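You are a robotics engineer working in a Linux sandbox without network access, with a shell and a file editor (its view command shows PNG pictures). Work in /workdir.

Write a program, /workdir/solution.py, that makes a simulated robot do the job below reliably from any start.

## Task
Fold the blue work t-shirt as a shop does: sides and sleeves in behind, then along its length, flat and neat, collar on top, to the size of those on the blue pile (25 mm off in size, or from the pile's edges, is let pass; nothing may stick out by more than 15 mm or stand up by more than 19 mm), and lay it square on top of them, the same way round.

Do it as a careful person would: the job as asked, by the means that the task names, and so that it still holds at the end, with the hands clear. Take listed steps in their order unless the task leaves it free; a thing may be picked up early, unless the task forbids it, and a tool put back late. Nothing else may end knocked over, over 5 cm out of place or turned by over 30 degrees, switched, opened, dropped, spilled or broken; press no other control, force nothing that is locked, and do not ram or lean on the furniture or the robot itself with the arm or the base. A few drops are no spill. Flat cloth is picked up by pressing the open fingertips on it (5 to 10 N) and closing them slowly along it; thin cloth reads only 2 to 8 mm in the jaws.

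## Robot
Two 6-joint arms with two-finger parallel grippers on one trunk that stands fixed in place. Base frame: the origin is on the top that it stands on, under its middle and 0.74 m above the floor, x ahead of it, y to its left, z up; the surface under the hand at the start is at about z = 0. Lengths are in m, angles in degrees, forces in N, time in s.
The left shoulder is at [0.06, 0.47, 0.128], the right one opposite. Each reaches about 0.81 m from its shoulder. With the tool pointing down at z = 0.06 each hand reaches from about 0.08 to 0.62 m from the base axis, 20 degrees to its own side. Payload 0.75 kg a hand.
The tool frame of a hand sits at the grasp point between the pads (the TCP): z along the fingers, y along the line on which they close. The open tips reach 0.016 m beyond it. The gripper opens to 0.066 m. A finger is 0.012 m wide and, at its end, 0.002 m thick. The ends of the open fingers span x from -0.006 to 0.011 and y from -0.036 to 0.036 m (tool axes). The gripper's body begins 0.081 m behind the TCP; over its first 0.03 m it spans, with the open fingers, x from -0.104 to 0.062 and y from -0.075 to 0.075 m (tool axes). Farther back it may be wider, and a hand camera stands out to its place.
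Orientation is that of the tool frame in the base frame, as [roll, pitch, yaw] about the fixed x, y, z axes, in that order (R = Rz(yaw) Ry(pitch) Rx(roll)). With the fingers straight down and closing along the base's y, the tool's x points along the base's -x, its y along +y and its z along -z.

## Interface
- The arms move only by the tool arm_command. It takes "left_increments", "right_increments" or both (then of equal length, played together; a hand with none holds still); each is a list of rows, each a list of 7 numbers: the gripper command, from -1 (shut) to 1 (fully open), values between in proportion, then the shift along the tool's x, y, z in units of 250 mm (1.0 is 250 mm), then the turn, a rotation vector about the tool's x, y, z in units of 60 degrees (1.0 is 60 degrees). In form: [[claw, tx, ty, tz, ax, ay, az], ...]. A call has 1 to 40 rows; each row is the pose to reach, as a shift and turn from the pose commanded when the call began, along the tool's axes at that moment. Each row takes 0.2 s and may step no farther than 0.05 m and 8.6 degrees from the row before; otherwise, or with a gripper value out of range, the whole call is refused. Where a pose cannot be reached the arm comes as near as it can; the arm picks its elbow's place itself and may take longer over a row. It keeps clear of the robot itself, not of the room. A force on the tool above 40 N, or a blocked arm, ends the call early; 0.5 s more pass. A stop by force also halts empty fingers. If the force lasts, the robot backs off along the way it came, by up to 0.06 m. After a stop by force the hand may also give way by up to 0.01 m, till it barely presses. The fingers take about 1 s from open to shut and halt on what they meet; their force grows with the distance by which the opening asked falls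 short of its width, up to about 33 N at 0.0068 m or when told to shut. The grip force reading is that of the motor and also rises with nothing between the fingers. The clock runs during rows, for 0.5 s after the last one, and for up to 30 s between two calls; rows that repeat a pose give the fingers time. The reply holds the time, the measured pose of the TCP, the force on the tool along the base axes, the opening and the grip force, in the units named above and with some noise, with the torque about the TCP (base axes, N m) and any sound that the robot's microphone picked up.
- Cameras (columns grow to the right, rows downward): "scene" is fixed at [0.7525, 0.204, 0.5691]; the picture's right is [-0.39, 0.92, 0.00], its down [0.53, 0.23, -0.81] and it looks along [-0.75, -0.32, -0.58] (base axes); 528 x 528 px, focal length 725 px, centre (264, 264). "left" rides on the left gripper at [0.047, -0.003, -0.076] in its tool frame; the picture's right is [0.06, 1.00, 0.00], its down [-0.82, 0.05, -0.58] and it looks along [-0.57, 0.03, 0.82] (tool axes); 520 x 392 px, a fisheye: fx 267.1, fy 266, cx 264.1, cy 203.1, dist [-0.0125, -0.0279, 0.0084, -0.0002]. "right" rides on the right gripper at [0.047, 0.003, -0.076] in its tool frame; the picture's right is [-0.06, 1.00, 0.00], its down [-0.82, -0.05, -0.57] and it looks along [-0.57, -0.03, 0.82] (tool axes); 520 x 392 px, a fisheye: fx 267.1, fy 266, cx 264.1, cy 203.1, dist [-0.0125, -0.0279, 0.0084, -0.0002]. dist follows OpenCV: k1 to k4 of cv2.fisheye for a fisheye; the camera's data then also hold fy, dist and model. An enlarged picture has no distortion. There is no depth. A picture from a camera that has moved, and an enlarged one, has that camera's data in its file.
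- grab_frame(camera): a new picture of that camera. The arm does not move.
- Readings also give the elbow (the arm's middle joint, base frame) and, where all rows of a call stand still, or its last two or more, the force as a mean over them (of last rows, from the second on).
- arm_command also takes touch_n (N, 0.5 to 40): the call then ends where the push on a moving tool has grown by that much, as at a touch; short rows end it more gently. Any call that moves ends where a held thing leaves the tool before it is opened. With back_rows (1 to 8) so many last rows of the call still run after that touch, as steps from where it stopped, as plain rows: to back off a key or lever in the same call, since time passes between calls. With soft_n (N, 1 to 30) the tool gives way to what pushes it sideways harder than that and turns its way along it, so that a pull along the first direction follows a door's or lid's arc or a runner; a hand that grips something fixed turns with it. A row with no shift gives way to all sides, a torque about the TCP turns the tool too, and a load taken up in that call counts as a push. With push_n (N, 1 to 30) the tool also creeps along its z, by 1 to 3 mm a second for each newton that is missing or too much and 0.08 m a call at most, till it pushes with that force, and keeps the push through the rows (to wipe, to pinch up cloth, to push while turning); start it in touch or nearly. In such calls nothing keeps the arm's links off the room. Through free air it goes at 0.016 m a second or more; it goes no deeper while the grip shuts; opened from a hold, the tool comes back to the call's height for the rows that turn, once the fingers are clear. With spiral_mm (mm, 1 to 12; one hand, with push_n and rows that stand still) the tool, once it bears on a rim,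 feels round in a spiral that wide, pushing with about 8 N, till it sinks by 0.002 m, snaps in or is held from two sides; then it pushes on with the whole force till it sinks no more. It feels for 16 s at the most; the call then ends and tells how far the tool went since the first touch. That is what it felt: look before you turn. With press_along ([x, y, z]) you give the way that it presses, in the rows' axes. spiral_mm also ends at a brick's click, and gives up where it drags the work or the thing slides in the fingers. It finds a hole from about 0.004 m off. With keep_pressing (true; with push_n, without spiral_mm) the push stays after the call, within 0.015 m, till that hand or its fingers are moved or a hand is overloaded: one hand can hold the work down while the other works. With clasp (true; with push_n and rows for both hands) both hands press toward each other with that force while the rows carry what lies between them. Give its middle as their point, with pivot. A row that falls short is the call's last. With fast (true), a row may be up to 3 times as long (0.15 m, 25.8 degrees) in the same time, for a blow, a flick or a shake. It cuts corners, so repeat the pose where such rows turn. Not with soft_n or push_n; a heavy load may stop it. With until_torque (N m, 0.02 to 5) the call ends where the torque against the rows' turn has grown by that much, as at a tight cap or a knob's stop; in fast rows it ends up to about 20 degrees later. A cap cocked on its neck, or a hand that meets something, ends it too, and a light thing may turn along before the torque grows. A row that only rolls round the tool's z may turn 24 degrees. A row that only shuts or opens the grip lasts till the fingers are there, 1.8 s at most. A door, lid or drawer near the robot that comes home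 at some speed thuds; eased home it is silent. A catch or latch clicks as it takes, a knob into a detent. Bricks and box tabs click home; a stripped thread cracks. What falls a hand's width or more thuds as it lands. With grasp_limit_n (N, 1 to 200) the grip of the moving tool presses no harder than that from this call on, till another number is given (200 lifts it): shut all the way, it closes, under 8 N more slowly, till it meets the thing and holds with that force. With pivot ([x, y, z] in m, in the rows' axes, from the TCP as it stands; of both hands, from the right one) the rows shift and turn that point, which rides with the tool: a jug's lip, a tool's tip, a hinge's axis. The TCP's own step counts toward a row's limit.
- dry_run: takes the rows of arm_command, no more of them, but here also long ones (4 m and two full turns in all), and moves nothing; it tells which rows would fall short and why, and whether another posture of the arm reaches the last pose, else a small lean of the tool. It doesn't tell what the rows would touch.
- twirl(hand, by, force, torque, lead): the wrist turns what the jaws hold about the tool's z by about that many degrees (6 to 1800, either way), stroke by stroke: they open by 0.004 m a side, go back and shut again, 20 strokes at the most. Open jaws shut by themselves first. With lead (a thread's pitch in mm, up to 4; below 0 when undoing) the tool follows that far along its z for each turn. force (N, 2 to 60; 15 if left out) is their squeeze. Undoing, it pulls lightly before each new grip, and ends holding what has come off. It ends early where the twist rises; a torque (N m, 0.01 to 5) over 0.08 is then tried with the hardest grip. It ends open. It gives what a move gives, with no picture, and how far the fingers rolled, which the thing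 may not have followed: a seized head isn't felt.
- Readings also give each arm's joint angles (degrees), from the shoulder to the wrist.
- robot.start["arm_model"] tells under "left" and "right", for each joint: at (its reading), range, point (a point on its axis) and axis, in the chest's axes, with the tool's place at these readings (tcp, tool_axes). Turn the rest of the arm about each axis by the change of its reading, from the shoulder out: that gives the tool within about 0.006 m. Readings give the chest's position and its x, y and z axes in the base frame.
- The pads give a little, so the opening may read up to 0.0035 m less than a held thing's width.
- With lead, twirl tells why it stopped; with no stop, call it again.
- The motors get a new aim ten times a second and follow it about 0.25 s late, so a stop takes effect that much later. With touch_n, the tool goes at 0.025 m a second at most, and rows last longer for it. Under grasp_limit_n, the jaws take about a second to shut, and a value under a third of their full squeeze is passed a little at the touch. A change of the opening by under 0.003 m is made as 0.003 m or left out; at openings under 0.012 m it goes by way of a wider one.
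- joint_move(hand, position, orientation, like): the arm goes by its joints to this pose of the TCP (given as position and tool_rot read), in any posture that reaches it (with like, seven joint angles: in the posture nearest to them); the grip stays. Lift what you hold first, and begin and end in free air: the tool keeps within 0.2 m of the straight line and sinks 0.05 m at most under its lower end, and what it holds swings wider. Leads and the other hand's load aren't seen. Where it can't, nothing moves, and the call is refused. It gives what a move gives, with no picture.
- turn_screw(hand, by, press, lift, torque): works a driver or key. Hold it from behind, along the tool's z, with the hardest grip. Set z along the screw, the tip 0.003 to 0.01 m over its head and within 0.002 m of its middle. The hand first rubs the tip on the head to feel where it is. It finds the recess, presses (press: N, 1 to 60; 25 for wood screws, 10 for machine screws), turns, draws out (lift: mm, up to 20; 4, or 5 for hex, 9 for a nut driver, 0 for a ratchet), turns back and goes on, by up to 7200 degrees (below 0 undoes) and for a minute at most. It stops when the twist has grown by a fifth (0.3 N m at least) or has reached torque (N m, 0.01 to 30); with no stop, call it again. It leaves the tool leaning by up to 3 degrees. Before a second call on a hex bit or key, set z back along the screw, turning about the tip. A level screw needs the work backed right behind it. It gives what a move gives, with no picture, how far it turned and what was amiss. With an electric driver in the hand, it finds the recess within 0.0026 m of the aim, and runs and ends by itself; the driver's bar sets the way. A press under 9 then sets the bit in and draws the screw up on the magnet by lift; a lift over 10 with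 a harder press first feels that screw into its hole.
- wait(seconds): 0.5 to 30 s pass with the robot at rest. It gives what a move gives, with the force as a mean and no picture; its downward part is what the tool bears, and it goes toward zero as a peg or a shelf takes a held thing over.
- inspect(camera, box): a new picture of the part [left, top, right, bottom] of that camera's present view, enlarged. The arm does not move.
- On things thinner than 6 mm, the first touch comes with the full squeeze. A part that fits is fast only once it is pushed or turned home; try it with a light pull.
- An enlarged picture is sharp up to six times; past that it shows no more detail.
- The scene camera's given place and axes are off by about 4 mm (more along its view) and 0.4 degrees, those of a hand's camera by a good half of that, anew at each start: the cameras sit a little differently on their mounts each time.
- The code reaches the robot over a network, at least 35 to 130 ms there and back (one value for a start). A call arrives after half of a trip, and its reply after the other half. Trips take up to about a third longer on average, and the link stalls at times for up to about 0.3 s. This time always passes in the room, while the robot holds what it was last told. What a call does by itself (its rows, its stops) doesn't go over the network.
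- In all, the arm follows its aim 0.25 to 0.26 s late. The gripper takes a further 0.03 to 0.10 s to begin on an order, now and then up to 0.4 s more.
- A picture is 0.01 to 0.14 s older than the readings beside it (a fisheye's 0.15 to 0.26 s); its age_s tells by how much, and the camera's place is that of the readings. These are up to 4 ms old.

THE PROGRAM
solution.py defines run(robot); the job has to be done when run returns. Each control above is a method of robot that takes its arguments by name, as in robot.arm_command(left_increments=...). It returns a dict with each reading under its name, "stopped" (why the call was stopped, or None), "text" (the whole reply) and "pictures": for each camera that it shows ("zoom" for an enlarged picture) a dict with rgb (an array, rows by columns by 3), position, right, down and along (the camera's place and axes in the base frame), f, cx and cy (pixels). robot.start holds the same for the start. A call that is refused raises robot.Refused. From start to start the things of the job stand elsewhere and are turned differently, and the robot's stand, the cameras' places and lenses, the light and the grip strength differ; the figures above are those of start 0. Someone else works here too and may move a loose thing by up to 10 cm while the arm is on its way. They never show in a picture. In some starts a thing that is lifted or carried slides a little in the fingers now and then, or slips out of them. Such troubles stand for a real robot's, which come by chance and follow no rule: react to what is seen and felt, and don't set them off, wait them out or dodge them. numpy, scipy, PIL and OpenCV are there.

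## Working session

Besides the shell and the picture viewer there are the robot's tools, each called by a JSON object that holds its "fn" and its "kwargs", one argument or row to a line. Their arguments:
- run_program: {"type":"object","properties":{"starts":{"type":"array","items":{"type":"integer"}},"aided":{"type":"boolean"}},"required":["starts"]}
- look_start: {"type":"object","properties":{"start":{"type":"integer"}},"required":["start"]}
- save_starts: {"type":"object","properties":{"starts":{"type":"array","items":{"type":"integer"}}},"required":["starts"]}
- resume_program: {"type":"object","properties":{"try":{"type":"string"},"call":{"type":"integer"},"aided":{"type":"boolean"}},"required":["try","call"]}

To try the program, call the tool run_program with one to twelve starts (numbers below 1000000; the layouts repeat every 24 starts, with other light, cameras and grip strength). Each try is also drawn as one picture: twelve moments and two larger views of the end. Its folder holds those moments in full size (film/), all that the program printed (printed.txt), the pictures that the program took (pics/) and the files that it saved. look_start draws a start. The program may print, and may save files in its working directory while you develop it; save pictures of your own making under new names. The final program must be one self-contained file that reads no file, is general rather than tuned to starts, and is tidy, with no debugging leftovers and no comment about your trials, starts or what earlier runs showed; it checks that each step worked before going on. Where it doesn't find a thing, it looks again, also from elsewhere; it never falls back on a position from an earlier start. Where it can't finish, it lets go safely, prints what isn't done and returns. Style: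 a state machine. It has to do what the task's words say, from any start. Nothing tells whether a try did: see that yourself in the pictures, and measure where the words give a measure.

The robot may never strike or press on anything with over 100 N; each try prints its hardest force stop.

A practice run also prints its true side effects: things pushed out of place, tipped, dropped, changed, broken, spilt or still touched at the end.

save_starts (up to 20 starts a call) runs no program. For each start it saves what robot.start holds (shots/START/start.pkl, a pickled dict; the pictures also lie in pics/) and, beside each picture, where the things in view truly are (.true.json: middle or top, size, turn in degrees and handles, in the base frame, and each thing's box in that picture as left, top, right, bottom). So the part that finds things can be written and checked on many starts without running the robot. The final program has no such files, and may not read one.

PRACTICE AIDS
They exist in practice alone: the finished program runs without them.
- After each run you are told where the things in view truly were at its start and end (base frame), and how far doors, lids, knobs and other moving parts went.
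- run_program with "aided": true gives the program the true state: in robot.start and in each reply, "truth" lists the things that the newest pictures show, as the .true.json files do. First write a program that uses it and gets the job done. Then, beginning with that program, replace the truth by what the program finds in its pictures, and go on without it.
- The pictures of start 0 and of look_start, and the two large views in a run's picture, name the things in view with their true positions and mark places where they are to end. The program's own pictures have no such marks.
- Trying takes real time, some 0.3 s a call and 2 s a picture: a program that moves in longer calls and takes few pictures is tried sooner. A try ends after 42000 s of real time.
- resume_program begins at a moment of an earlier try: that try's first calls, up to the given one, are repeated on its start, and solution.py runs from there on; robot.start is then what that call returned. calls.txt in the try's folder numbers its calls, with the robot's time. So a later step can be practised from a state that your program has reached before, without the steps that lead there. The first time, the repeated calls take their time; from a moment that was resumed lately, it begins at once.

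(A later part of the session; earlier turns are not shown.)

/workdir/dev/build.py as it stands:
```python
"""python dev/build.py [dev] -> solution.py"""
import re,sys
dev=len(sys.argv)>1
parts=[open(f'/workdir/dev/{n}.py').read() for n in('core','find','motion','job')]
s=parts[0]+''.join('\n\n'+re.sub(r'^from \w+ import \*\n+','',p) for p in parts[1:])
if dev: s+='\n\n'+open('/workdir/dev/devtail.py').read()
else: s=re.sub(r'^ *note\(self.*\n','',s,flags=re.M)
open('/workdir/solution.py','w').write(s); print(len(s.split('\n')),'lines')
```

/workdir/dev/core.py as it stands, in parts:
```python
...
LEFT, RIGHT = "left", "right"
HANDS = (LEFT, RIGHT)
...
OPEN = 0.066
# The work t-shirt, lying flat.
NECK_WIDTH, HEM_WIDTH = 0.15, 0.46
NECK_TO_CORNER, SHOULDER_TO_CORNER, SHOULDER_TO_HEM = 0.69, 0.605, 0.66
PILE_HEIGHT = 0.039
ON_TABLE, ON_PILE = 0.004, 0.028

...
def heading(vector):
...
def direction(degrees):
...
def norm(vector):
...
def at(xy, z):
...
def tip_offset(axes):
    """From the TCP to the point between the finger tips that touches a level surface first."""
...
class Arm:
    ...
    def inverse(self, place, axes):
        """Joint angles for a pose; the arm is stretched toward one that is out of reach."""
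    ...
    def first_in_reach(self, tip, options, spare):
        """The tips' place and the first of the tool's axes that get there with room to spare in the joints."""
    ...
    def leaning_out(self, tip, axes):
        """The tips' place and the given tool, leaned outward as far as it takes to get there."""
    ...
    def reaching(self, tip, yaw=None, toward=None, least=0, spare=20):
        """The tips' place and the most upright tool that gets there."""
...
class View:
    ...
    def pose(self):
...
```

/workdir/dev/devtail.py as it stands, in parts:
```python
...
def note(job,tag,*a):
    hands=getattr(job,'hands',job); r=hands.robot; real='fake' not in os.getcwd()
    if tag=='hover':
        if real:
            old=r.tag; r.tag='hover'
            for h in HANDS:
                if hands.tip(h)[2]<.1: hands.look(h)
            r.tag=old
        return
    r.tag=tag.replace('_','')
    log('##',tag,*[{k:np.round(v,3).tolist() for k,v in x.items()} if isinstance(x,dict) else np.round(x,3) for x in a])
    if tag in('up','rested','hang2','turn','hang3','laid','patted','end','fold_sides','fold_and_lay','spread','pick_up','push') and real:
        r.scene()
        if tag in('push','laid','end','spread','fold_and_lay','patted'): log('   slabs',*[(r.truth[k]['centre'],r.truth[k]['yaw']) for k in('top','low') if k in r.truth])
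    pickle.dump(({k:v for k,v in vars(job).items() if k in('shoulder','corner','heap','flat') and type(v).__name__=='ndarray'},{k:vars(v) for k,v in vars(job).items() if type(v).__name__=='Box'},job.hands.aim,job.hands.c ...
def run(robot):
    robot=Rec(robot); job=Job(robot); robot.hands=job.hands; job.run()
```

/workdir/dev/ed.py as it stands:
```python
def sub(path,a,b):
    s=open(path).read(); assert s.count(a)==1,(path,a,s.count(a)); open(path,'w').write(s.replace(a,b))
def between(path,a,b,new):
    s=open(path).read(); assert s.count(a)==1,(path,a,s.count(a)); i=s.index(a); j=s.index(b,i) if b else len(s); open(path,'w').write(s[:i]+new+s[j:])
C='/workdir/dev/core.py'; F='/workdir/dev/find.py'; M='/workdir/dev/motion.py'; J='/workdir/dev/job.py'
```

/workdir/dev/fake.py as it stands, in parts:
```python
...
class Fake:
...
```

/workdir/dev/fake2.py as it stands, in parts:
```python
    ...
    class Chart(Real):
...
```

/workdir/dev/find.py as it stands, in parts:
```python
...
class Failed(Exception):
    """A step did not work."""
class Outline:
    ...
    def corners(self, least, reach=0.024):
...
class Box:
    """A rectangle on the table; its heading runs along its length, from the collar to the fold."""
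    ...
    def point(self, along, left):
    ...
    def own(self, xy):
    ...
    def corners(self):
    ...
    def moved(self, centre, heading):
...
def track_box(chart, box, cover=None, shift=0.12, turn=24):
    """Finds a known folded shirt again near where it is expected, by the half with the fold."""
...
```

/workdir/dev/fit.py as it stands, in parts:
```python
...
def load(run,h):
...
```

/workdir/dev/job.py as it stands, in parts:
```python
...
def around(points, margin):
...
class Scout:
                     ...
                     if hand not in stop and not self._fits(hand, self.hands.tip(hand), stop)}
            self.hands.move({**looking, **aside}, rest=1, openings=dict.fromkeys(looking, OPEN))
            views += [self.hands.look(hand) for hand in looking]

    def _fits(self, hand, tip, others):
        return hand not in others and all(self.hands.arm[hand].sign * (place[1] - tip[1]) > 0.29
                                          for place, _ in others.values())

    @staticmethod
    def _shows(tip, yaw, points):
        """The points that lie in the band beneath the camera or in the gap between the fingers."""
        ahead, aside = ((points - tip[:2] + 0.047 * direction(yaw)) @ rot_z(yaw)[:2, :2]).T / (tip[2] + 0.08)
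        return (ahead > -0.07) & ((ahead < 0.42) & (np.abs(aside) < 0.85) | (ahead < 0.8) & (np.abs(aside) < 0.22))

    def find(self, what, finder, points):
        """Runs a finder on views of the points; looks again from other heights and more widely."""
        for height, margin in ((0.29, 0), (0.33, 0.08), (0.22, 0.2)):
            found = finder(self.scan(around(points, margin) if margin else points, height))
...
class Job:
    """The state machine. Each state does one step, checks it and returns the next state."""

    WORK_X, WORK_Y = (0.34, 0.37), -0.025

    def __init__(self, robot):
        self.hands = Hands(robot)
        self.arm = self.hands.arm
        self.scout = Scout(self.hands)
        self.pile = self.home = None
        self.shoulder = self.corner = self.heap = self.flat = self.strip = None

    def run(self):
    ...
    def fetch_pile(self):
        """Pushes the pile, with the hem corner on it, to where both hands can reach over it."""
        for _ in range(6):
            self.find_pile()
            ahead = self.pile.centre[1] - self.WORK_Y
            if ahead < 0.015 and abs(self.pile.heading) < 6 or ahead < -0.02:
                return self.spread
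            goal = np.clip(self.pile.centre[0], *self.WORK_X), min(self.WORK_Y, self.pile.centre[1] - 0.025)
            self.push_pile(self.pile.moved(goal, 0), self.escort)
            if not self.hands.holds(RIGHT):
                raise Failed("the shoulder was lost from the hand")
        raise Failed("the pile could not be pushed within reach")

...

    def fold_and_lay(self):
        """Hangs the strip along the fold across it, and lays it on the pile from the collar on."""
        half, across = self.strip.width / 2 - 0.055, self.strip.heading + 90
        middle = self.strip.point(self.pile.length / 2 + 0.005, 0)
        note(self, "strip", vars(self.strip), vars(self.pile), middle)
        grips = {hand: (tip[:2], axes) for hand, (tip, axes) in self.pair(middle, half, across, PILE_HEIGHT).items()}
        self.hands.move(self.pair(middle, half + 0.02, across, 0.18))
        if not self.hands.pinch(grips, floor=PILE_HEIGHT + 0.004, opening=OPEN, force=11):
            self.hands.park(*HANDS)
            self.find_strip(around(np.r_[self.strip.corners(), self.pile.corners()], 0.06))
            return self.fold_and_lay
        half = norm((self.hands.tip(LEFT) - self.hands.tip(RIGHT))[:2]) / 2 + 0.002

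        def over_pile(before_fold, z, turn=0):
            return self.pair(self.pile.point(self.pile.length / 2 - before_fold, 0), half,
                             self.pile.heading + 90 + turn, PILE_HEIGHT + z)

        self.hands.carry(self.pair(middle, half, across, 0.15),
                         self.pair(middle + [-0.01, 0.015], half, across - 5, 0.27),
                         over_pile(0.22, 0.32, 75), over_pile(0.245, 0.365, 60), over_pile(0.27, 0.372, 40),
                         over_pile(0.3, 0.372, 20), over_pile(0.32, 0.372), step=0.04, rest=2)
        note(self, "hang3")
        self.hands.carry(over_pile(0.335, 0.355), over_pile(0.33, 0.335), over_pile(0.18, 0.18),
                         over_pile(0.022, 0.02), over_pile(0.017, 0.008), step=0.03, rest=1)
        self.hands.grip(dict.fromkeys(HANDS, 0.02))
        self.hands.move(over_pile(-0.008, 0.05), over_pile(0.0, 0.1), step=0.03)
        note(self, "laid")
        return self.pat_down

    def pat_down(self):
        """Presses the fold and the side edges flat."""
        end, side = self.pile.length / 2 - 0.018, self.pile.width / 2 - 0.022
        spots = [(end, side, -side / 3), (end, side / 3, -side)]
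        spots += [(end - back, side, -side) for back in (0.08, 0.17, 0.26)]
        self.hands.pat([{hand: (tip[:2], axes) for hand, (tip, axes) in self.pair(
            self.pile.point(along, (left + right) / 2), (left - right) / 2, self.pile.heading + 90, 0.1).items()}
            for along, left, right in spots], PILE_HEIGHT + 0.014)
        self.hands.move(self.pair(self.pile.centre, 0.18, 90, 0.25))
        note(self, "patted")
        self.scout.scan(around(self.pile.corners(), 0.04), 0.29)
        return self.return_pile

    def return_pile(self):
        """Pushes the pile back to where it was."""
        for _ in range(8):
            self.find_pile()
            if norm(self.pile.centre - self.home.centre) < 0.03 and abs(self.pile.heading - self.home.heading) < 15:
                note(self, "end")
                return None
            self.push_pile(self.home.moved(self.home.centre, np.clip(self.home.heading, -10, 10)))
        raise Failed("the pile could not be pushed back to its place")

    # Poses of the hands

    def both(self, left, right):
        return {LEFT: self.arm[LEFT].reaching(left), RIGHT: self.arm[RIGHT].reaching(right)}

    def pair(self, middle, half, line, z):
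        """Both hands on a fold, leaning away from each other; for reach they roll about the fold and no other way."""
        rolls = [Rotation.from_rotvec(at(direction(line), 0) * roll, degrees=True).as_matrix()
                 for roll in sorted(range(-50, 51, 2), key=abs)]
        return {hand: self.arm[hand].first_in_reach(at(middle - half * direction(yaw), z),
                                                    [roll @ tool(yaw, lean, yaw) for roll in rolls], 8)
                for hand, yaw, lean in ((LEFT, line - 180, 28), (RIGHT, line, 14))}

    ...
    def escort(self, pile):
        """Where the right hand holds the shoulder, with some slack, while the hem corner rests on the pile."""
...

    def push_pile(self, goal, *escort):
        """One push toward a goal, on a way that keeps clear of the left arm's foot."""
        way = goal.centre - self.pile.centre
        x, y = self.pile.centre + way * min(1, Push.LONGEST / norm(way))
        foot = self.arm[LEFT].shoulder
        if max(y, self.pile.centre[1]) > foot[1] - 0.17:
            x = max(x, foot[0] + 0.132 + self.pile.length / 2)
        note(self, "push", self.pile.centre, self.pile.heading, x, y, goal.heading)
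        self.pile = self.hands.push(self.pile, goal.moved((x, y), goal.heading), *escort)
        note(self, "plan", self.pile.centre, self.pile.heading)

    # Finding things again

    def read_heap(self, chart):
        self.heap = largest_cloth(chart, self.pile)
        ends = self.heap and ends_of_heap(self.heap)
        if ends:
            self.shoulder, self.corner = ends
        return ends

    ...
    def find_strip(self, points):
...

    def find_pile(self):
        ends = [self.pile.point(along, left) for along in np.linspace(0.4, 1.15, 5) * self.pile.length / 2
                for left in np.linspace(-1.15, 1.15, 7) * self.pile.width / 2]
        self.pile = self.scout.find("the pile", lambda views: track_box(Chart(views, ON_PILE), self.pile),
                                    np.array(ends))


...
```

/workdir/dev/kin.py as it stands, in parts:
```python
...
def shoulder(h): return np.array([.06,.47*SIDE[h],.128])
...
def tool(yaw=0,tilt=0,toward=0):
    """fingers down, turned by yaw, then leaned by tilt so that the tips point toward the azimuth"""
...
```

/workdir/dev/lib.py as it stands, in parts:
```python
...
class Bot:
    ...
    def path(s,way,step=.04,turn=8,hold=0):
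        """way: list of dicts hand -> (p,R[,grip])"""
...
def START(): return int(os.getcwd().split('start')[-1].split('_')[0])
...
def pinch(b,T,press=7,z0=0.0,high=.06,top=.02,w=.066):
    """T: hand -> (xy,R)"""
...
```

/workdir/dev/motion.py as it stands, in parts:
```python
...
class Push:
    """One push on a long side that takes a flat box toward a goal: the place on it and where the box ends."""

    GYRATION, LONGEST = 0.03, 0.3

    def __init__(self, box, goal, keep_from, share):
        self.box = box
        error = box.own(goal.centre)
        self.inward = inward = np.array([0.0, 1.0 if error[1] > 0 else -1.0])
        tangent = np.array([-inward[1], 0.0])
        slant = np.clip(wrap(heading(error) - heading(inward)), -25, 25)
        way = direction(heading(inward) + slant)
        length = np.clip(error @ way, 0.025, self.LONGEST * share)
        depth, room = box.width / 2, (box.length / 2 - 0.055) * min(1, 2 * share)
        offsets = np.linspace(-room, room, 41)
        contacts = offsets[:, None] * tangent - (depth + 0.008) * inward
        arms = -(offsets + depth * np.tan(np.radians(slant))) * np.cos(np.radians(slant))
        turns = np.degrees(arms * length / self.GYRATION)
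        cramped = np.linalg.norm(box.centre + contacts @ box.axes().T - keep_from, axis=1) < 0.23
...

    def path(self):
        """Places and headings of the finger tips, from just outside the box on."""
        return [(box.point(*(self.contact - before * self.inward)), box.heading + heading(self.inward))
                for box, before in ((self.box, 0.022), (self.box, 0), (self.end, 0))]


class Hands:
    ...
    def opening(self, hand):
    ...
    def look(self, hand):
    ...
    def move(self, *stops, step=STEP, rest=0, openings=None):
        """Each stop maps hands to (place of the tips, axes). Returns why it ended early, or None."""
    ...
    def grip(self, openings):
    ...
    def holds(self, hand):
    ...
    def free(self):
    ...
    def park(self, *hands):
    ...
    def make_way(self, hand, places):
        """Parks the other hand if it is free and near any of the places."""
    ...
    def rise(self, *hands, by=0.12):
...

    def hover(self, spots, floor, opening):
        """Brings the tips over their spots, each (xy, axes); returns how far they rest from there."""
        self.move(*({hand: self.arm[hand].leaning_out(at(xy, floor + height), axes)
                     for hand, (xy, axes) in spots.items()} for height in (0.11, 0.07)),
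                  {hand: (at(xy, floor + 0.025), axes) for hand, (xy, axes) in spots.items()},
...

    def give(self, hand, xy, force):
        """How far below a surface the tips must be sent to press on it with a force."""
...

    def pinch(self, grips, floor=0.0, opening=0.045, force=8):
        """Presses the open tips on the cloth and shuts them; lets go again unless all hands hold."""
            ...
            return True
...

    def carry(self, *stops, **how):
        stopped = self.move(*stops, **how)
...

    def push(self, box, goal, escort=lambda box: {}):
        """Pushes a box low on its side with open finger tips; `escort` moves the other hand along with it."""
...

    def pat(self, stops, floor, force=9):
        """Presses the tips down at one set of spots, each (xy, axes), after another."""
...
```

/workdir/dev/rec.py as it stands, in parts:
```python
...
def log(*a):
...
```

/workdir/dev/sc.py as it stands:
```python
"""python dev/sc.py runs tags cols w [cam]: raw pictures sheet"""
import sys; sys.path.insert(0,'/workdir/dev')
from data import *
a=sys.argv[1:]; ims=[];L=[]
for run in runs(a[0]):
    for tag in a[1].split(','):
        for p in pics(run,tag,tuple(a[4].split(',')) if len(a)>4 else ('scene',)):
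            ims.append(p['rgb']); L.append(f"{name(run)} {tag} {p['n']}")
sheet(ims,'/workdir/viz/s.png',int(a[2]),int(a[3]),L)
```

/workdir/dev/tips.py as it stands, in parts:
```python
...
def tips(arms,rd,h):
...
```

```bash
cd /workdir && mkdir -p dev/old025 && cp dev/{core,find,motion,job}.py dev/old025/
python - <<'E'
import sys; sys.path.insert(0,'dev')
from ed import *
sub(C,"NECK_WIDTH, HEM_WIDTH = 0.15, 0.46","NECK_WIDTH, HEM_WIDTH = 0.158, 0.415")
# pinch with layers
between(M,"    def pinch(self","    def carry(",'''    def pinch(self, grips, floor=0.0, opening=0.045, force=8, least=0.0012):
        """Presses the open tips on the cloth and shuts them, harder where they catch less than `least`.

        Lets go again unless all hands hold enough.
        """
        off = self.hover(grips, floor, opening)
        note(self, "hover")
        thin = list(grips)
        for more in (0, 4, 7):
            if more:
                self.grip(dict.fromkeys(thin, opening))
            self.move({hand: (at(xy, floor - self.give(hand, xy, force + more)) - off[hand], axes)
                       for hand, (xy, axes) in grips.items() if hand in thin}, step=0.02)
            self.grip(dict.fromkeys(thin, 0))
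            thin = [hand for hand in grips if self.opening(hand) < least]
            if not thin:
                return True
            if not all(self.holds(hand) for hand in thin):
                break
        self.grip(dict.fromkeys(grips, opening))
        self.rise(*grips, by=0.2)
        return False

''')
sub(M,"    GYRATION, LONGEST = 0.03, 0.3\n","    GYRATION, BALANCE, LONGEST = 0.03, -0.011, 0.3\n")
sub(M,"contacts = offsets[:, None] * tangent - (depth + 0.008) * inward","contacts = offsets[:, None] * tangent - (depth + 0.008) * inward + [self.BALANCE, 0]")
sub(M,'''        return [(box.point(*(self.contact - before * self.inward)), box.heading + heading(self.inward))
                for box, before in ((self.box, 0.022), (self.box, 0), (self.end, 0))]''',
'''        return [(at(box.point(*(self.contact - before * self.inward)), z), box.heading + heading(self.inward))
                for box, before, z in ((self.box, clear, 0.012), (self.box, 0, 0.013), (self.end, 0, 0.017))]''')
sub(M,"    def path(self):","    def path(self, clear=0.0):")
between(M,"    def push(self, box","    def pat(",'''    def push(self, box, goal, clear, escort=lambda box: {}):
        """Pushes a box low on its side with open finger tips; `escort` moves the other hand along with it."""
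        for share in (1.0, 0.8, 0.6, 0.4, 0.25):
            push = Push(box, goal, self.arm[LEFT].shoulder[:2], share)
            near_wall = push.inward[1] < 0 and push.path(clear)[0][0][1] > self.arm[LEFT].shoulder[1] - 0.05
            ways = {hand: [self.arm[hand].reaching(tip, yaw, yaw, 0 if near_wall else 22)
                           for tip, yaw in push.path(clear)] for hand in self.free()}
            room = {hand: min(self.arm[hand].room(tip + [0, 0, up] - tip_offset(axes), axes)
                              for tip, axes in way for up in (0, 0.04)) for hand, way in ways.items()}
            hand = max(room, key=room.get)
            if room[hand] > 12 and (share < 0.5 or abs(push.end.heading - goal.heading) < 4):
                break
        way = ways[hand]
        self.make_way(hand, [tip for tip, _ in way])
        off = self.hover({hand: (way[0][0][:2], way[0][1])}, way[0][0][2], OPEN, 0.14)[hand]
        note(self, "hover")
        stopped = self.move(*({hand: (tip - off, axes), **escort(where)}
                              for (tip, axes), where in zip(way, (box, box, push.end))), step=0.018, rest=1)
        tip, axes = self.tip(hand), self.pose(hand)[1]
        back = tip[:2] - clear * direction(push.path()[-1][1])
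        self.move(*({hand: self.arm[hand].leaning_out(at(back, z), axes)} for z in (0.02, 0.09, 0.16)))
        return box.moved(box.centre + (tip - way[1][0])[:2], box.heading) if stopped else push.end

''')
sub(M,"    def hover(self, spots, floor, opening):","    def hover(self, spots, floor, opening, come_in=0.11):")
sub(M,"for height in (0.11, 0.07)),","for height in (come_in, 0.07)),")
between(J,"    def fold_and_lay(self):","    def pat_down(",'''    def fold_and_lay(self):
        """Hangs the strip along the fold across it, and lays it on the pile from the collar on."""
        half, across = self.strip.width / 2 - self.INSET, self.strip.heading + 90
        middle = self.strip.point(self.pile.length / 2 + 0.027, 0)
        note(self, "strip", vars(self.strip), vars(self.pile), middle)
        grips = {hand: (tip[:2], axes) for hand, (tip, axes) in self.pair(middle, half, across, PILE_HEIGHT).items()}
        self.hands.move(self.pair(middle, half + 0.03, across, 0.18))
        if not self.hands.pinch(grips, floor=PILE_HEIGHT + 0.004, opening=OPEN, force=13, least=0.0052):
            self.hands.park(*HANDS)
            self.find_strip(around(np.r_[self.strip.corners(), self.pile.corners()], 0.06))
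            return self.fold_and_lay
        half = norm((self.hands.tip(LEFT) - self.hands.tip(RIGHT))[:2]) / 2 + 0.002
        twist = self.TWIST

        def over_pile(before_fold, z, turn=0, twist=twist):
            return self.pair(self.pile.point(self.pile.length / 2 - before_fold, 0), half,
                             self.pile.heading + 90 + turn, PILE_HEIGHT + z, twist)

        self.hands.carry(self.pair(middle, half, across, 0.15),
                         self.pair(middle + [-0.015, 0], half, across - 5, 0.27, twist / 2),
                         over_pile(0.235, 0.32, 72), over_pile(0.26, 0.375, 58), over_pile(0.285, 0.39, 40),
                         over_pile(0.315, 0.39, 20), over_pile(0.34, 0.39), step=0.04, rest=2)
        note(self, "hang3")
        self.hands.carry(over_pile(0.357, 0.377), over_pile(0.352, 0.357), over_pile(0.19, 0.19),
                         over_pile(0.022, 0.02, twist=0), over_pile(0.017, 0.008, twist=0), step=0.03, rest=1)
        self.hands.grip(dict.fromkeys(HANDS, 0.02))
        self.hands.move(over_pile(-0.008, 0.05, twist=0), over_pile(0.0, 0.1, twist=0), step=0.03)
        note(self, "laid")
        return self.pat_down

''')
sub(J,"    WORK_X, WORK_Y = (0.34, 0.37), -0.025\n","    WORK_X, WORK_Y = (0.345, 0.37), -0.025\n    INSET, TWIST = 0.055, 0\n")
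between(J,"    def pair(self","    @staticmethod\n    def resting",'''    def pair(self, middle, half, line, z, twist=0):
        """Both hands on a fold, leaning away from each other; for reach they roll about the fold and no other way."""
        rolls = [Rotation.from_rotvec(at(direction(line), 0) * roll, degrees=True).as_matrix()
                 for roll in sorted(range(-60, 61, 2), key=abs)]
        return {hand: self.arm[hand].first_in_reach(at(middle - half * direction(inward), z),
                                                    [roll @ tool(line - 180, tilt + twist, inward) for roll in rolls], 8)
                for hand, inward, tilt in ((LEFT, line - 180, 28), (RIGHT, line, 12))}

''')
between(J,"    def return_pile(self):","    # Poses of the hands",'''    def return_pile(self):
        """Pushes the pile back to where it was."""
        goal = self.clear_of_foot(self.home.moved(self.home.centre, np.clip(self.home.heading, -6, 6)))
        for _ in range(7):
            self.push_pile(goal, 0.04)
            self.find_pile(ON_SHIRT)
            if norm(self.pile.centre - self.home.centre) < 0.033 and abs(self.pile.heading - self.home.heading) < 22:
                note(self, "end")
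                return None
        raise Failed("the pile could not be pushed back to its place")

''')
between(J,"    def push_pile(self","    # Finding things again",'''    def clear_of_foot(self, box):
        """The box, moved ahead as far as it takes to stay off the left arm's foot."""
        whole = np.array([box.length / 2 + 0.03, box.width / 2 + 0.01])
        while norm(np.maximum(np.abs(box.own(self.arm[LEFT].shoulder[:2])) - whole, 0)) < 0.115:
            box = box.moved(box.centre + [0.002, 0], box.heading)
        return box

    def push_pile(self, goal, *how):
        """One push toward a goal, on a way that keeps clear of the left arm's foot."""
        way = goal.centre - self.pile.centre
        way *= min(1, Push.LONGEST / norm(way))
        for part in (0.4, 0.6, 0.8, 1.0):
            passing = goal.moved(self.pile.centre + way * part, self.pile.heading * (1 - part) + goal.heading * part)
            way[0] += (self.clear_of_foot(passing).centre[0] - passing.centre[0]) / part
        note(self, "push", self.pile.centre, self.pile.heading, self.pile.centre + way, goal.heading)
        self.pile = self.hands.push(self.pile, goal.moved(self.pile.centre + way, goal.heading), *how)
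        note(self, "plan", self.pile.centre, self.pile.heading)

''')
sub(J,"self.push_pile(self.pile.moved(goal, 0), self.escort)","self.push_pile(self.pile.moved(goal, 0), 0.022, self.escort)")
sub(J,"    def find_pile(self):","    def find_pile(self, height=ON_PILE):")
sub(J,'''track_box(Chart(views, ON_PILE), self.pile),
                                    np.array(ends))''','''track_box(Chart(views, height), self.pile),
                                    np.array(ends))''')
sub(C,"ON_TABLE, ON_PILE = 0.004, 0.028","ON_TABLE, ON_PILE, ON_SHIRT = 0.004, 0.028, 0.052")
sub('dev/devtail.py',"job.run()","exec(open('/workdir/dev/variants.py').read(),dict(globals(),job=job,n=START())); job.run()")
sub('dev/devtail.py',"    pickle.dump(({k:v","""    if tag=='patted' and real:
        r.tag='sweep'; c=job.pile.centre
        for h,spots in((RIGHT,((-.1,-.09),(.03,-.1),(.15,-.09),(.13,0))),(LEFT,((-.1,.09),(.03,.1),(.15,.09),(0,0)))):
            hands.make_way(h,[c])
            for d in spots:
                hands.move({h:job.arm[h].reaching(at(c+d,.23),0,spare=8)},rest=1,openings={h:OPEN}); hands.look(h)
        r.tag='patted'
    pickle.dump(({k:v""")
E
cat > dev/variants.py <<'E'
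V={482:(.055,0),483:(.055,20),491:(.055,35),506:(.075,0),507:(.075,20),515:(.075,35),484:(.055,0),489:(.055,20),490:(.055,35),492:(.075,0),481:(.075,20),487:(.075,35)}
job.INSET,job.TWIST=V.get(n,eval(os.environ.get('VAR','(.075,35)'))); log('variant',job.INSET,job.TWIST)
E
cat dev/fake.py | head -70; python dev/build.py dev && python dev/fake2.py 2 3 11 4 9 10 12 1 7
```

```text
"""kinematic stand-in for the robot: checks rows and reach of a script without the simulator"""
import sys,os,pickle,json,glob,copy,importlib.util; sys.path.insert(0,'/workdir/dev')
import numpy as np
from scipy.spatial.transform import Rotation as Rot
from kin import *
class Fake:
    class Refused(Exception): pass
    def __init__(s,n):
        s.start=pickle.load(open(f'/workdir/shots/{n}/start.pkl','rb')); T={}
        for g in sorted(glob.glob(f'/workdir/shots/{n}/pics/*.true.json'),reverse=True):
            for t in json.load(open(g))['things']: T[(t['name'],tuple(t['centre']))]=t
        s.start['truth']=sorted(T.values(),key=lambda t:'neck' not in t); s.r=copy.deepcopy(s.start); s.n=0
    def arm_command(s,**k):
        s.n+=1
        for h in('left','right'):
            rows=k.get(h+'_increments')
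            if not rows: continue
            p=np.array(s.r[h+'_position']); R=Rot.from_euler('xyz',s.r[h+'_tool_rot'],degrees=True).as_matrix(); a=np.array(rows)
            P=p+a[:,1:4]*.25@R.T; Q=R@Rot.from_rotvec(a[:,4:]*60,degrees=True).as_matrix()
            q=[ik(h,x,y) for x,y in zip([p,*P],[R,*Q])]; m=[margin(h,x,y) for x,y in zip(P,Q)]
            if min(m)<0: print('  call',s.n,'margin',h,round(min(m),1),P[int(np.argmin(m))].round(3))
            for i in range(1,len(q)):
                if q[i] is not None and q[i-1] is not None and abs(q[i]-q[i-1]).max()>25: print('  call',s.n,'jump',h,q[i-1].round(),q[i].round(),P[i-1].round(2))
            s.r[h+'_position']=P[-1].tolist(); s.r[h+'_tool_rot']=Rot.from_matrix(Q[-1]).as_euler('xyz',degrees=True).tolist(); s.r[h+'_gripper_width']=max(.003,(a[-1,0]+1)*.033); n=len(rows)
            if q[-1] is not None: s.r[h+'_joint angles']=np.insert(q[-1],2,0).tolist()
        s.r['time_s']=round(s.r['time_s']+n*.2+.6,1); s.r['stopped']=None
        return dict(s.r)
    def grab_frame(s,camera): return dict(s.r,pictures={camera:s.start['pictures'][camera]})
    def inspect(s,camera,box): return s.grab_frame(camera)
if __name__=='__main__':
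    for n in sys.argv[1:]:
        d=f'/tmp/fake_start{n}'; os.system(f'rm -rf {d}; mkdir {d}'); os.chdir(d)
        sp=importlib.util.spec_from_file_location('sol',os.environ.get('SOL','/workdir/solution.py')); m=importlib.util.module_from_spec(sp); sp.loader.exec_module(m)
        f=Fake(int(n)); print('==',n); m.run(f); print('time',f.r['time_s'])
1237 lines
Not done: the step 'fold_and_lay' did not work
== 2 time 219.4 calls 121 looks 63 pushes 1
Not done: the step 'fold_and_lay' did not work
== 3 time 215.4 calls 119 looks 61 pushes 1
Not done: the step 'fold_and_lay' did not work
== 11 time 208.8 calls 115 looks 60 pushes 2
Not done: the step 'fold_and_lay' did not work
== 4 time 218.0 calls 119 looks 60 pushes 2
Not done: the step 'fold_and_lay' did not work
== 9 time 203.0 calls 115 looks 56 pushes 2
Not done: the step 'fold_and_lay' did not work
== 10 time 214.8 calls 117 looks 59 pushes 2
Not done: the step 'fold_and_lay' did not work
== 12 time 205.8 calls 116 looks 57 pushes 2
Not done: the step 'fold_and_lay' did not work
== 1 time 239.2 calls 127 looks 66 pushes 2
Not done: the step 'fold_and_lay' did not work
== 7 time 224.6 calls 121 looks 63 pushes 2
```

```bash
cd /workdir && sed -i 's/max(.003,(a/max(.0065,(a/' dev/fake.py && python dev/fake2.py 2 3 11 4 9 10 12 1 7; VAR='(.055,0)' python dev/fake2.py 2 3 11;  VAR='(.055,20)' python dev/fake2.py 2 3 11
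```

```text
== 2 time 163.8 calls 69 looks 43 pushes 2
== 3 time 168.6 calls 70 looks 43 pushes 2
== 11 time 180.8 calls 73 looks 44 pushes 4
== 4 time 184.8 calls 74 looks 43 pushes 4
== 9 time 180.8 calls 75 looks 44 pushes 4
== 10 time 189.0 calls 77 looks 47 pushes 4
== 12 time 186.8 calls 76 looks 46 pushes 4
== 1 time 201.6 calls 83 looks 50 pushes 4
Not done: the pile could not be pushed back to its place
== 7 time 226.2 calls 98 looks 51 pushes 9
== 2 time 163.8 calls 69 looks 43 pushes 2
== 3 time 168.8 calls 70 looks 43 pushes 2
    strip   call 54 margin left -3.9 [0.218 0.057 0.448]
== 11 time 181.0 calls 73 looks 44 pushes 4
== 2 time 163.8 calls 69 looks 43 pushes 2
== 3 time 168.2 calls 70 looks 43 pushes 2
== 11 time 180.8 calls 73 looks 44 pushes 4
```

```bash
cd /workdir && grep "^## \(pile\|push\|plan\)" /tmp/fake_start7/log.txt; python - <<'E'
import pickle,numpy as np
W=pickle.load(open('/workdir/dev/worlds.pk','rb'))
for n in sorted(W): print(n,np.round(W[n][0]['centre'],3),round(W[n][0]['heading']),end=' | ')
import sys; sys.path.insert(0,'dev')
from job import *
from fake import Fake
j=Job(Fake(218)); print()
pile=Box((.37,-.025),0,.35,.278)
for half,tw in((.081,0),(.081,20),(.061,35)):
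    def show(m,line,z,t):
        P=j.pair(np.array(m),half,line,z,t); o=[]
        for h,(tip,R) in P.items():
            d=at(direction(line+90),0); o.append(f"{h} roll {np.degrees(np.arctan2(R[:,2]@d,-R[2,2])):.0f} room {j.arm[h].room(tip-tip_offset(R),R):.0f} q {j.arm[h].inverse(tip-tip_offset(R),R).round()}")
        print(half,t,np.round(m,2),line,round(z,3),*o)
    show((.34,-.045),180,.04,0); show((.34,-.045),180,.15,0); show((.325,-.045),175,.27,tw/2)
    for b,z,t in((.235,.32,72),(.26,.375,58),(.285,.39,40),(.315,.39,20),(.34,.39,0),(.19,.19,0)): show(pile.point(.175-b,0),90+t,z+.039,tw)
    show(pile.point(.175-.017,0),90,.047,0)
E
```

```text
## pile {'centre': [0.298, 0.236], 'heading': -7.761, 'length': 0.347, 'width': 0.278} -0.818
## push [0.297 0.236] -7.761 [ 0.345 -0.025] 0
## plan [0.319 0.118] -11.502
## push [0.319 0.12 ] -12.546 [ 0.345 -0.025] 0
## plan [ 0.345 -0.025] -0.026
## push [ 0.338 -0.027] -3.499 [0.344 0.236] -6.0
## plan [0.344 0.236] -6.211
## push [0.344 0.247] -7.808 [0.349 0.236] -6.0
## plan [0.351 0.223] -7.544
## push [0.347 0.227] -6.431 [0.344 0.236] -6.0
## plan [0.339 0.251] -6.084
## push [0.339 0.244] -6.276 [0.354 0.236] -6.0
## plan [0.347 0.22 ] -6.268
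## push [0.353 0.21 ] -7.438 [0.344 0.236] -6.0
## plan [0.345 0.237] -5.969
## push [0.329 0.227] -11.634 [0.344 0.236] -6.0
## plan [0.344 0.247] -6.011
## push [0.342 0.236] -5.392 [0.344 0.236] -6.0
## plan [0.355 0.258] -5.912
0 [0.388 0.42 ] -2 | 1 [0.373 0.449] -1 | 2 [0.353 0.247] 13 | 3 [0.364 0.294] 12 | 4 [0.38  0.566] 5 | 5 [0.38  0.601] 6 | 6 [0.374 0.456] 9 | 7 [0.297 0.236] -8 | 8 [0.415 0.385] -5 | 9 [0.372 0.544] 1 | 10 [0.388 0.451] 1 | 11 [0.369 0.306] -19 | 12 [0.388 0.527] -4 | 13 [0.367 0.327] -10 | 14 [0.329 0.229] -5 | 17 [0.364 0.29 ] -5 | 19 [0.365 0.412] -11 | 21 [0.399 0.548] 7 | 22 [0.352 0.534] -1 | 23 [0.336 0.209] -9 | 
0.081 0 [ 0.34 -0.04] 180 0.04 left roll -0 room 30 q [ 79.  40.  67. -29.  70.  88.] right roll 0 room 9 q [ 47.  58.  30.   9. 101.  48.]
0.081 0 [ 0.34 -0.04] 180 0.15 left roll -0 room 31 q [ 79.  36.  52. -27.  86.  79.] right roll -14 room 12 q [ 43.  45.  34.  19. 100.  45.]
0.081 0.0 [ 0.32 -0.04] 175 0.27 left roll 4 room 9 q [ 80.  35.  31. -26. 101.  67.] right roll -26 room 9 q [ 40.  36.  30.  27. 103.  51.]
0.081 0 [ 0.31 -0.02] 162 0.359 left roll 10 room 13 q [ 77.  22.  34. -19. 100.  54.] right roll -36 room 13 q [41. 25. 34. 28. 94. 64.]
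0.081 0 [ 0.28 -0.02] 148 0.414 left roll 18 room 11 q [73. 16. 32. -6. 99. 43.] right roll -36 room 12 q [46. 18. 33. 19. 96. 82.]
0.081 0 [ 0.26 -0.02] 130 0.429 left roll 18 room 10 q [ 68.  14.  32.   7. 102.  26.] right roll -30 room 12 q [ 55.  13.  33.   4. 102. 104.]
0.081 0 [ 0.23 -0.02] 110 0.429 left roll 18 room 9 q [ 62.  15.  30.  21. 107.   7.] right roll -24 room 13 q [ 66.  11.  34.  -9. 109. 129.]
0.081 0 [ 0.2  -0.02] 90 0.429 left roll -8 room 8 q [ 70.  14.  30.   3. 107. -21.] right roll -22 room 8 q [ 79.  12.  31. -21. 118. 153.]
0.081 0 [ 0.36 -0.02] 90 0.229 left roll -0 room 50 q [ 47.  15.  72.  19.  73. -45.] right roll 0 room 37 q [ 48.  16.  66.   8.  89. 138.]
0.081 0 [ 0.53 -0.02] 90 0.047 left roll -0 room 20 q [ 34.  50.  47.  25.  69. -62.] right roll 0 room 20 q [ 35.  50.  43.  10.  80. 124.]
0.081 0 [ 0.34 -0.04] 180 0.04 left roll -0 room 30 q [ 79.  40.  67. -29.  70.  88.] right roll 0 room 9 q [ 47.  58.  30.   9. 101.  48.]
0.081 0 [ 0.34 -0.04] 180 0.15 left roll -0 room 31 q [ 79.  36.  52. -27.  86.  79.] right roll -14 room 12 q [ 43.  45.  34.  19. 100.  45.]
0.081 10.0 [ 0.32 -0.04] 175 0.27 left roll -0 room 15 q [ 84.  34.  36. -38.  99.  69.] right roll -34 room 11 q [ 36.  37.  32.  41. 103.  46.]
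0.081 20 [ 0.31 -0.02] 162 0.359 left roll -0 room 31 q [ 87.  17.  52. -44.  90.  60.] right roll -44 room 10 q [34. 31. 31. 52. 99. 56.]
0.081 20 [ 0.28 -0.02] 148 0.414 left roll -0 room 29 q [ 86.  10.  50. -37.  88.  45.] right roll -38 room 11 q [37. 22. 33. 44. 99. 75.]
0.081 20 [ 0.26 -0.02] 130 0.429 left roll -0 room 39 q [ 81.  -1.  61. -23.  77.  28.] right roll -24 room 11 q [ 43.  16.  33.  32. 103. 102.]
0.081 20 [ 0.23 -0.02] 110 0.429 left roll -0 room 47 q [72. -7. 68. -2. 71.  2.] right roll -4 room 11 q [ 49.  13.  33.  28. 111. 134.]
0.081 20 [ 0.2  -0.02] 90 0.429 left roll -0 room 45 q [ 61.  -5.  66.  22.  76. -26.] right roll 0 room 18 q [ 60.  -1.  52.  15. 100. 157.]
0.081 20 [ 0.36 -0.02] 90 0.229 left roll -0 room 43 q [ 41.   7.  91.  43.  55. -66.] right roll 0 room 49 q [ 41.   6.  85.  26.  69. 126.]
0.081 0 [ 0.53 -0.02] 90 0.047 left roll -0 room 20 q [ 34.  50.  47.  25.  69. -62.] right roll 0 room 20 q [ 35.  50.  43.  10.  80. 124.]
0.061 0 [ 0.34 -0.04] 180 0.04 left roll -0 room 29 q [ 77.  41.  65. -29.  70.  86.] right roll 0 room 19 q [48. 51. 42.  9. 95. 48.]
0.061 0 [ 0.34 -0.04] 180 0.15 left roll -0 room 29 q [ 77.  37.  50. -27.  86.  77.] right roll -8 room 10 q [ 46.  46.  31.  15. 105.  49.]
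0.061 17.5 [ 0.32 -0.04] 175 0.27 left roll -0 room 23 q [ 84.  32.  44. -44.  92.  72.] right roll -34 room 8 q [ 36.  39.  30.  46. 108.  48.]
0.061 35 [ 0.31 -0.02] 162 0.359 left roll -0 room 46 q [ 88.  12.  67. -59.  78.  71.] right roll -50 room 10 q [ 33.  35.  32.  67. 103.  51.]
0.061 35 [ 0.28 -0.02] 148 0.414 left roll -0 room 47 q [ 88.   3.  69. -52.  71.  57.] right roll -38 room 10 q [ 35.  26.  31.  59. 102.  74.]
0.061 35 [ 0.26 -0.02] 130 0.429 left roll -0 room 44 q [ 83.  -7.  78. -35.  56.  38.] right roll -16 room 9 q [ 40.  21.  30.  50. 106. 107.]
0.061 35 [ 0.23 -0.02] 110 0.429 left roll -0 room 34 q [ 72. -13.  84.  -2.  46.   3.] right roll 0 room 30 q [ 45.   6.  52.  42.  96. 129.]
0.061 35 [ 0.2  -0.02] 90 0.429 left roll -0 room 43 q [ 59. -11.  82.  34.  55. -36.] right roll 0 room 23 q [ 58. -10.  70.  24.  78. 152.]
0.061 35 [ 0.36 -0.02] 90 0.229 left roll -0 room 36 q [ 40.   7. 100.  68.  48. -88.] right roll 0 room 45 q [ 38.   3.  95.  43.  57. 111.]
0.061 0 [ 0.53 -0.02] 90 0.047 left roll -0 room 16 q [ 36.  54.  39.  24.  71. -59.] right roll 0 room 12 q [ 36.  55.  33.  10.  85. 126.]
```

```bash
cd /workdir && python - <<'E'
import sys; sys.path.insert(0,'dev')
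from ed import *
between(J,"    def clear_of_foot(","    def push_pile(",'''    def clear_of_foot(self, box):
        """The box, moved ahead as far as it takes to stay off the left arm's foot."""
        def room(box):
            whole = box.length / 2 + 0.03, box.width / 2 + 0.01
            return norm(np.maximum(np.abs(box.own(self.arm[LEFT].shoulder[:2])) - whole, 0))

        while room(box) < min(room(self.home) + 0.01, 0.11):
            box = box.moved(box.centre + [0.002, 0], box.heading)
        return box

''')
sub(J,"        self.hands.park(*HANDS)\n\n    # States","        self.hands.park(*HANDS)\n        self.hands.move({LEFT: self.arm[LEFT].reaching((0.25, -0.02, 0.4))})\n\n    # States")
E
python dev/build.py dev && python dev/fake2.py 0 1 2 3 4 5 6 7 8 9 10 11 12 13 14 17 19 21 22 23
```

```text
1241 lines
== 0 time 184.8 calls 77 looks 46 pushes 4
== 1 time 204.2 calls 84 looks 50 pushes 4
    pat_down   call 67 jump left [ 37.  54.  30.  22.  79. -52.] [ 37.  41.  55.  24.  69. -58.] [0.49 0.05 0.11]
== 2 time 166.4 calls 70 looks 43 pushes 2
== 3 time 171.2 calls 71 looks 43 pushes 2
== 4 time 189.6 calls 76 looks 44 pushes 4
== 5 time 198.2 calls 80 looks 46 pushes 5
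== 6 time 188.8 calls 75 looks 43 pushes 4
== 7 time 171.4 calls 71 looks 44 pushes 3
== 8 time 185.6 calls 77 looks 45 pushes 4
== 9 time 186.0 calls 76 looks 44 pushes 4
== 10 time 191.6 calls 78 looks 47 pushes 4
== 11 time 183.4 calls 74 looks 44 pushes 4
== 12 time 189.4 calls 77 looks 46 pushes 4
== 13 time 197.0 calls 82 looks 46 pushes 4
== 14 time 166.0 calls 70 looks 42 pushes 2
== 17 time 194.6 calls 80 looks 48 pushes 4
== 19 time 185.2 calls 74 looks 43 pushes 4
== 21 time 191.2 calls 76 looks 46 pushes 4
== 22 time 181.6 calls 74 looks 42 pushes 4
== 23 time 167.2 calls 72 looks 46 pushes 2
```

{"fn": "run_program", "kwargs": {
  "starts": [482,483,491,506,507,515,484,489,490,492,481,487],
  "aided": true
}}

```text
start 482: the program ran to its end; ended at 267 s after 192 calls; force stops 0; side effects: none; picture: runs/026_start482/film.png
truly, at the start (base frame, m): blue work t-shirt middle [0.35, -0.206, 0.021], its own corners (two of the hem, then the upper outer ends) [[0.51, 0.032, 0.012], [0.488, -0.131, 0.002], [0.335, -0.394, 0.008], [0.347, -0.131, 0.035]], the middle of its top edge [0.371, -0.405, 0.002], 23% lying open; folded blue work t-shirt middle [0.347, 0.247, 0.029], turned 102.0 degrees; folded blue work t-shirt middle [0.334, 0.234, 0.009], turned 100.0 degrees
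truly, at the end (base frame, m): blue work t-shirt middle [0.383, 0.26, 0.051], its own corners (two of the hem, then the upper outer ends) [[0.305, 0.106, 0.049], [0.302, 0.314, 0.048], [0.308, 0.246, 0.04], [0.297, 0.217, 0.047]], the middle of its top edge [0.168, 0.302, 0.024], 32% lying open

start 483: the program ran to its end; ended at 254 s after 165 calls; force stops 0; side effects: none; picture: runs/026_start483/film.png
truly, at the start (base frame, m): blue work t-shirt middle [0.333, -0.264, 0.021], its own corners (two of the hem, then the upper outer ends) [[0.562, -0.092, 0.012], [0.488, -0.238, 0.002], [0.258, -0.437, 0.008], [0.354, -0.193, 0.035]], the middle of its top edge [0.288, -0.46, 0.002], 23% lying open; folded blue work t-shirt middle [0.358, 0.295, 0.029], turned 103.0 degrees; folded blue work t-shirt middle [0.346, 0.283, 0.009], turned 100.0 degrees
truly, at the end (base frame, m): blue work t-shirt middle [0.399, 0.287, 0.056], its own corners (two of the hem, then the upper outer ends) [[0.342, 0.22, 0.041], [0.296, 0.359, 0.044], [0.299, 0.285, 0.042], [0.299, 0.255, 0.046]], the middle of its top edge [0.206, 0.271, 0.043], 30% lying open

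start 491: the program ran to its end; ended at 298 s after 201 calls; force stops 0; side effects: crew pile was pushed out of place; picture: runs/026_start491/film.png
truly, at the start (base frame, m): blue work t-shirt middle [0.317, -0.177, 0.021], its own corners (two of the hem, then the upper outer ends) [[0.507, 0.038, 0.012], [0.463, -0.121, 0.002], [0.277, -0.361, 0.008], [0.324, -0.103, 0.035]], the middle of its top edge [0.311, -0.377, 0.002], 23% lying open; folded blue work t-shirt middle [0.368, 0.313, 0.029], turned 71.0 degrees; folded blue work t-shirt middle [0.354, 0.304, 0.009], turned 69.0 degrees
truly, at the end (base frame, m): blue work t-shirt middle [0.326, -0.118, 0.028], its own corners (two of the hem, then the upper outer ends) [[0.379, 0.223, 0.013], [0.228, 0.135, 0.001], [0.263, -0.341, 0.001], [0.244, -0.239, 0.005]], the middle of its top edge [0.488, -0.38, 0.002], 43% lying open; folded blue work t-shirt middle [0.377, -0.02, 0.029], turned 93.0 degrees; folded blue work t-shirt middle [0.355, -0.014, 0.009], turned 91.0 degrees
Not done: the step 'fold_and_lay' did not work

start 506: the program ran to its end; ended at 267 s after 181 calls; force stops 0; side effects: none; picture: runs/026_start506/film.png
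truly, at the start (base frame, m): blue work t-shirt middle [0.35, -0.206, 0.021], its own corners (two of the hem, then the upper outer ends) [[0.51, 0.032, 0.012], [0.488, -0.131, 0.002], [0.335, -0.394, 0.008], [0.347, -0.131, 0.035]], the middle of its top edge [0.371, -0.405, 0.002], 23% lying open; folded blue work t-shirt middle [0.347, 0.246, 0.029], turned 102.0 degrees; folded blue work t-shirt middle [0.334, 0.234, 0.009], turned 100.0 degrees
truly, at the end (base frame, m): blue work t-shirt middle [0.375, 0.261, 0.054], its own corners (two of the hem, then the upper outer ends) [[0.317, 0.15, 0.054], [0.314, 0.262, 0.044], [0.242, 0.227, 0.04], [0.275, 0.245, 0.045]], the middle of its top edge [0.192, 0.261, 0.042], 30% lying open

start 507: the program ran to its end; ended at 257 s after 174 calls; force stops 0; side effects: none; picture: runs/026_start507/film.png
truly, at the start (base frame, m): blue work t-shirt middle [0.333, -0.264, 0.021], its own corners (two of the hem, then the upper outer ends) [[0.562, -0.092, 0.012], [0.488, -0.238, 0.002], [0.258, -0.437, 0.008], [0.354, -0.193, 0.035]], the middle of its top edge [0.288, -0.46, 0.002], 23% lying open; folded blue work t-shirt middle [0.358, 0.295, 0.029], turned 103.0 degrees; folded blue work t-shirt middle [0.346, 0.283, 0.009], turned 100.0 degrees
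truly, at the end (base frame, m): blue work t-shirt middle [0.359, 0.299, 0.056], its own corners (two of the hem, then the upper outer ends) [[0.283, 0.181, 0.041], [0.288, 0.367, 0.04], [0.215, 0.303, 0.04], [0.24, 0.246, 0.041]], the middle of its top edge [0.197, 0.318, 0.066], 26% lying open

start 515: the program ran to its end; ended at 237 s after 159 calls; force stops 0; side effects: none; picture: runs/026_start515/film.png
truly, at the start (base frame, m): blue work t-shirt middle [0.317, -0.177, 0.021], its own corners (two of the hem, then the upper outer ends) [[0.507, 0.038, 0.012], [0.463, -0.121, 0.002], [0.277, -0.361, 0.008], [0.323, -0.103, 0.035]], the middle of its top edge [0.311, -0.378, 0.002], 23% lying open; folded blue work t-shirt middle [0.368, 0.313, 0.029], turned 71.0 degrees; folded blue work t-shirt middle [0.354, 0.304, 0.009], turned 69.0 degrees
truly, at the end (base frame, m): blue work t-shirt middle [0.39, 0.281, 0.058], its own corners (two of the hem, then the upper outer ends) [[0.311, 0.258, 0.043], [0.333, 0.311, 0.04], [0.297, 0.297, 0.043], [0.301, 0.271, 0.044]], the middle of its top edge [0.204, 0.301, 0.046], 26% lying open

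start 484: the program ran to its end; ended at 294 s after 203 calls; force stops 0; side effects: none; picture: runs/026_start484/film.png
truly, at the start (base frame, m): blue work t-shirt middle [0.377, 0.007, 0.021], its own corners (two of the hem, then the upper outer ends) [[0.539, 0.243, 0.012], [0.516, 0.081, 0.002], [0.361, -0.181, 0.008], [0.374, 0.081, 0.035]], the middle of its top edge [0.396, -0.193, 0.002], 23% lying open; folded blue work t-shirt middle [0.386, 0.565, 0.029], turned 96.0 degrees; folded blue work t-shirt middle [0.372, 0.553, 0.009], turned 93.0 degrees
truly, at the end (base frame, m): blue work t-shirt middle [0.394, 0.566, 0.05], its own corners (two of the hem, then the upper outer ends) [[0.339, 0.467, 0.041], [0.32, 0.65, 0.046], [0.265, 0.579, 0.04], [0.285, 0.54, 0.04]], the middle of its top edge [0.193, 0.565, 0.013], 34% lying open

start 489: the program ran to its end; ended at 240 s after 165 calls; force stops 0; side effects: none; picture: runs/026_start489/film.png
truly, at the start (base frame, m): blue work t-shirt middle [0.347, 0.067, 0.021], its own corners (two of the hem, then the upper outer ends) [[0.515, 0.299, 0.012], [0.488, 0.137, 0.002], [0.326, -0.121, 0.008], [0.347, 0.141, 0.035]], the middle of its top edge [0.361, -0.133, 0.002], 23% lying open; folded blue work t-shirt middle [0.376, 0.541, 0.029], turned 92.0 degrees; folded blue work t-shirt middle [0.36, 0.535, 0.009], turned 90.0 degrees
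truly, at the end (base frame, m): blue work t-shirt middle [0.399, 0.546, 0.054], its own corners (two of the hem, then the upper outer ends) [[0.336, 0.503, 0.041], [0.326, 0.594, 0.045], [0.299, 0.553, 0.04], [0.31, 0.519, 0.04]], the middle of its top edge [0.223, 0.548, 0.041], 29% lying open

start 490: the program ran to its end; ended at 300 s after 202 calls; force stops 0; side effects: crew pile was pushed out of place; picture: runs/026_start490/film.png
truly, at the start (base frame, m): blue work t-shirt middle [0.288, 0.009, 0.021], its own corners (two of the hem, then the upper outer ends) [[0.459, 0.239, 0.012], [0.43, 0.078, 0.002], [0.264, -0.178, 0.008], [0.289, 0.084, 0.035]], the middle of its top edge [0.3, -0.191, 0.002], 23% lying open; folded blue work t-shirt middle [0.379, 0.45, 0.029], turned 91.0 degrees; folded blue work t-shirt middle [0.362, 0.444, 0.009], turned 89.0 degrees
truly, at the end (base frame, m): blue work t-shirt middle [0.301, -0.125, 0.028], its own corners (two of the hem, then the upper outer ends) [[0.419, 0.214, 0.005], [0.269, 0.134, 0.014], [0.227, -0.347, 0.001], [0.216, -0.235, 0.005]], the middle of its top edge [0.439, -0.377, 0.028], 42% lying open; folded blue work t-shirt middle [0.368, -0.052, 0.029], turned 80.0 degrees; folded blue work t-shirt middle [0.354, -0.038, 0.009], turned 79.0 degrees
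Not done: the step 'fold_and_lay' did not work

start 492: the program ran to its end; ended at 315 s after 222 calls; force stops 0; side effects: crew pile was pushed out of place; crew pile was pushed out of place; crew shirt is still touched; picture: runs/026_start492/film.png
truly, at the start (base frame, m): blue work t-shirt middle [0.326, 0.031, 0.021], its own corners (two of the hem, then the upper outer ends) [[0.489, 0.267, 0.012], [0.465, 0.104, 0.002], [0.309, -0.157, 0.008], [0.324, 0.105, 0.035]], the middle of its top edge [0.344, -0.169, 0.002], 23% lying open
truly, at the end (base frame, m): blue work t-shirt middle [0.089, 0.058, 0.058], its own corners (two of the hem, then the upper outer ends) [[0.225, 0.108, 0.042], [0.005, 0.086, 0.036], [0.103, 0.102, 0.041], [0.162, 0.09, 0.04]], the middle of its top edge [0.037, 0.098, 0.038], 14% lying open
Not done: the pile was not found

start 481: the program ran to its end; ended at 294 s after 198 calls; force stops 0; side effects: none; picture: runs/026_start481/film.png
truly, at the start (base frame, m): blue work t-shirt middle [0.394, -0.159, 0.021], its own corners (two of the hem, then the upper outer ends) [[0.595, 0.046, 0.012], [0.543, -0.11, 0.002], [0.345, -0.341, 0.008], [0.405, -0.085, 0.035]], the middle of its top edge [0.379, -0.359, 0.002], 23% lying open
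truly, at the end (base frame, m): blue work t-shirt middle [0.392, 0.468, 0.056], its own corners (two of the hem, then the upper outer ends) [[0.307, 0.439, 0.046], [0.323, 0.543, 0.048], [0.31, 0.526, 0.04], [0.276, 0.446, 0.04]], the middle of its top edge [0.199, 0.491, 0.044], 28% lying open

start 487: the program ran to its end; ended at 362 s after 260 calls; force stops 0; side effects: crew shirt is still touched; picture: runs/026_start487/film.png
truly, at the start (base frame, m): blue work t-shirt middle [0.324, -0.201, 0.021], its own corners (two of the hem, then the upper outer ends) [[0.496, 0.028, 0.012], [0.466, -0.133, 0.002], [0.3, -0.389, 0.008], [0.325, -0.127, 0.035]], the middle of its top edge [0.335, -0.402, 0.002], 23% lying open; folded blue work t-shirt middle [0.292, 0.234, 0.029], turned 81.0 degrees; folded blue work t-shirt middle [0.276, 0.234, 0.009], turned 79.0 degrees
truly, at the end (base frame, m): blue work t-shirt middle [0.319, 0.26, 0.056], its own corners (two of the hem, then the upper outer ends) [[0.24, 0.195, 0.044], [0.272, 0.3, 0.048], [0.222, 0.295, 0.04], [0.234, 0.242, 0.04]], the middle of its top edge [0.127, 0.279, 0.03], 28% lying open
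Not done: the pile could not be pushed back to its place
```

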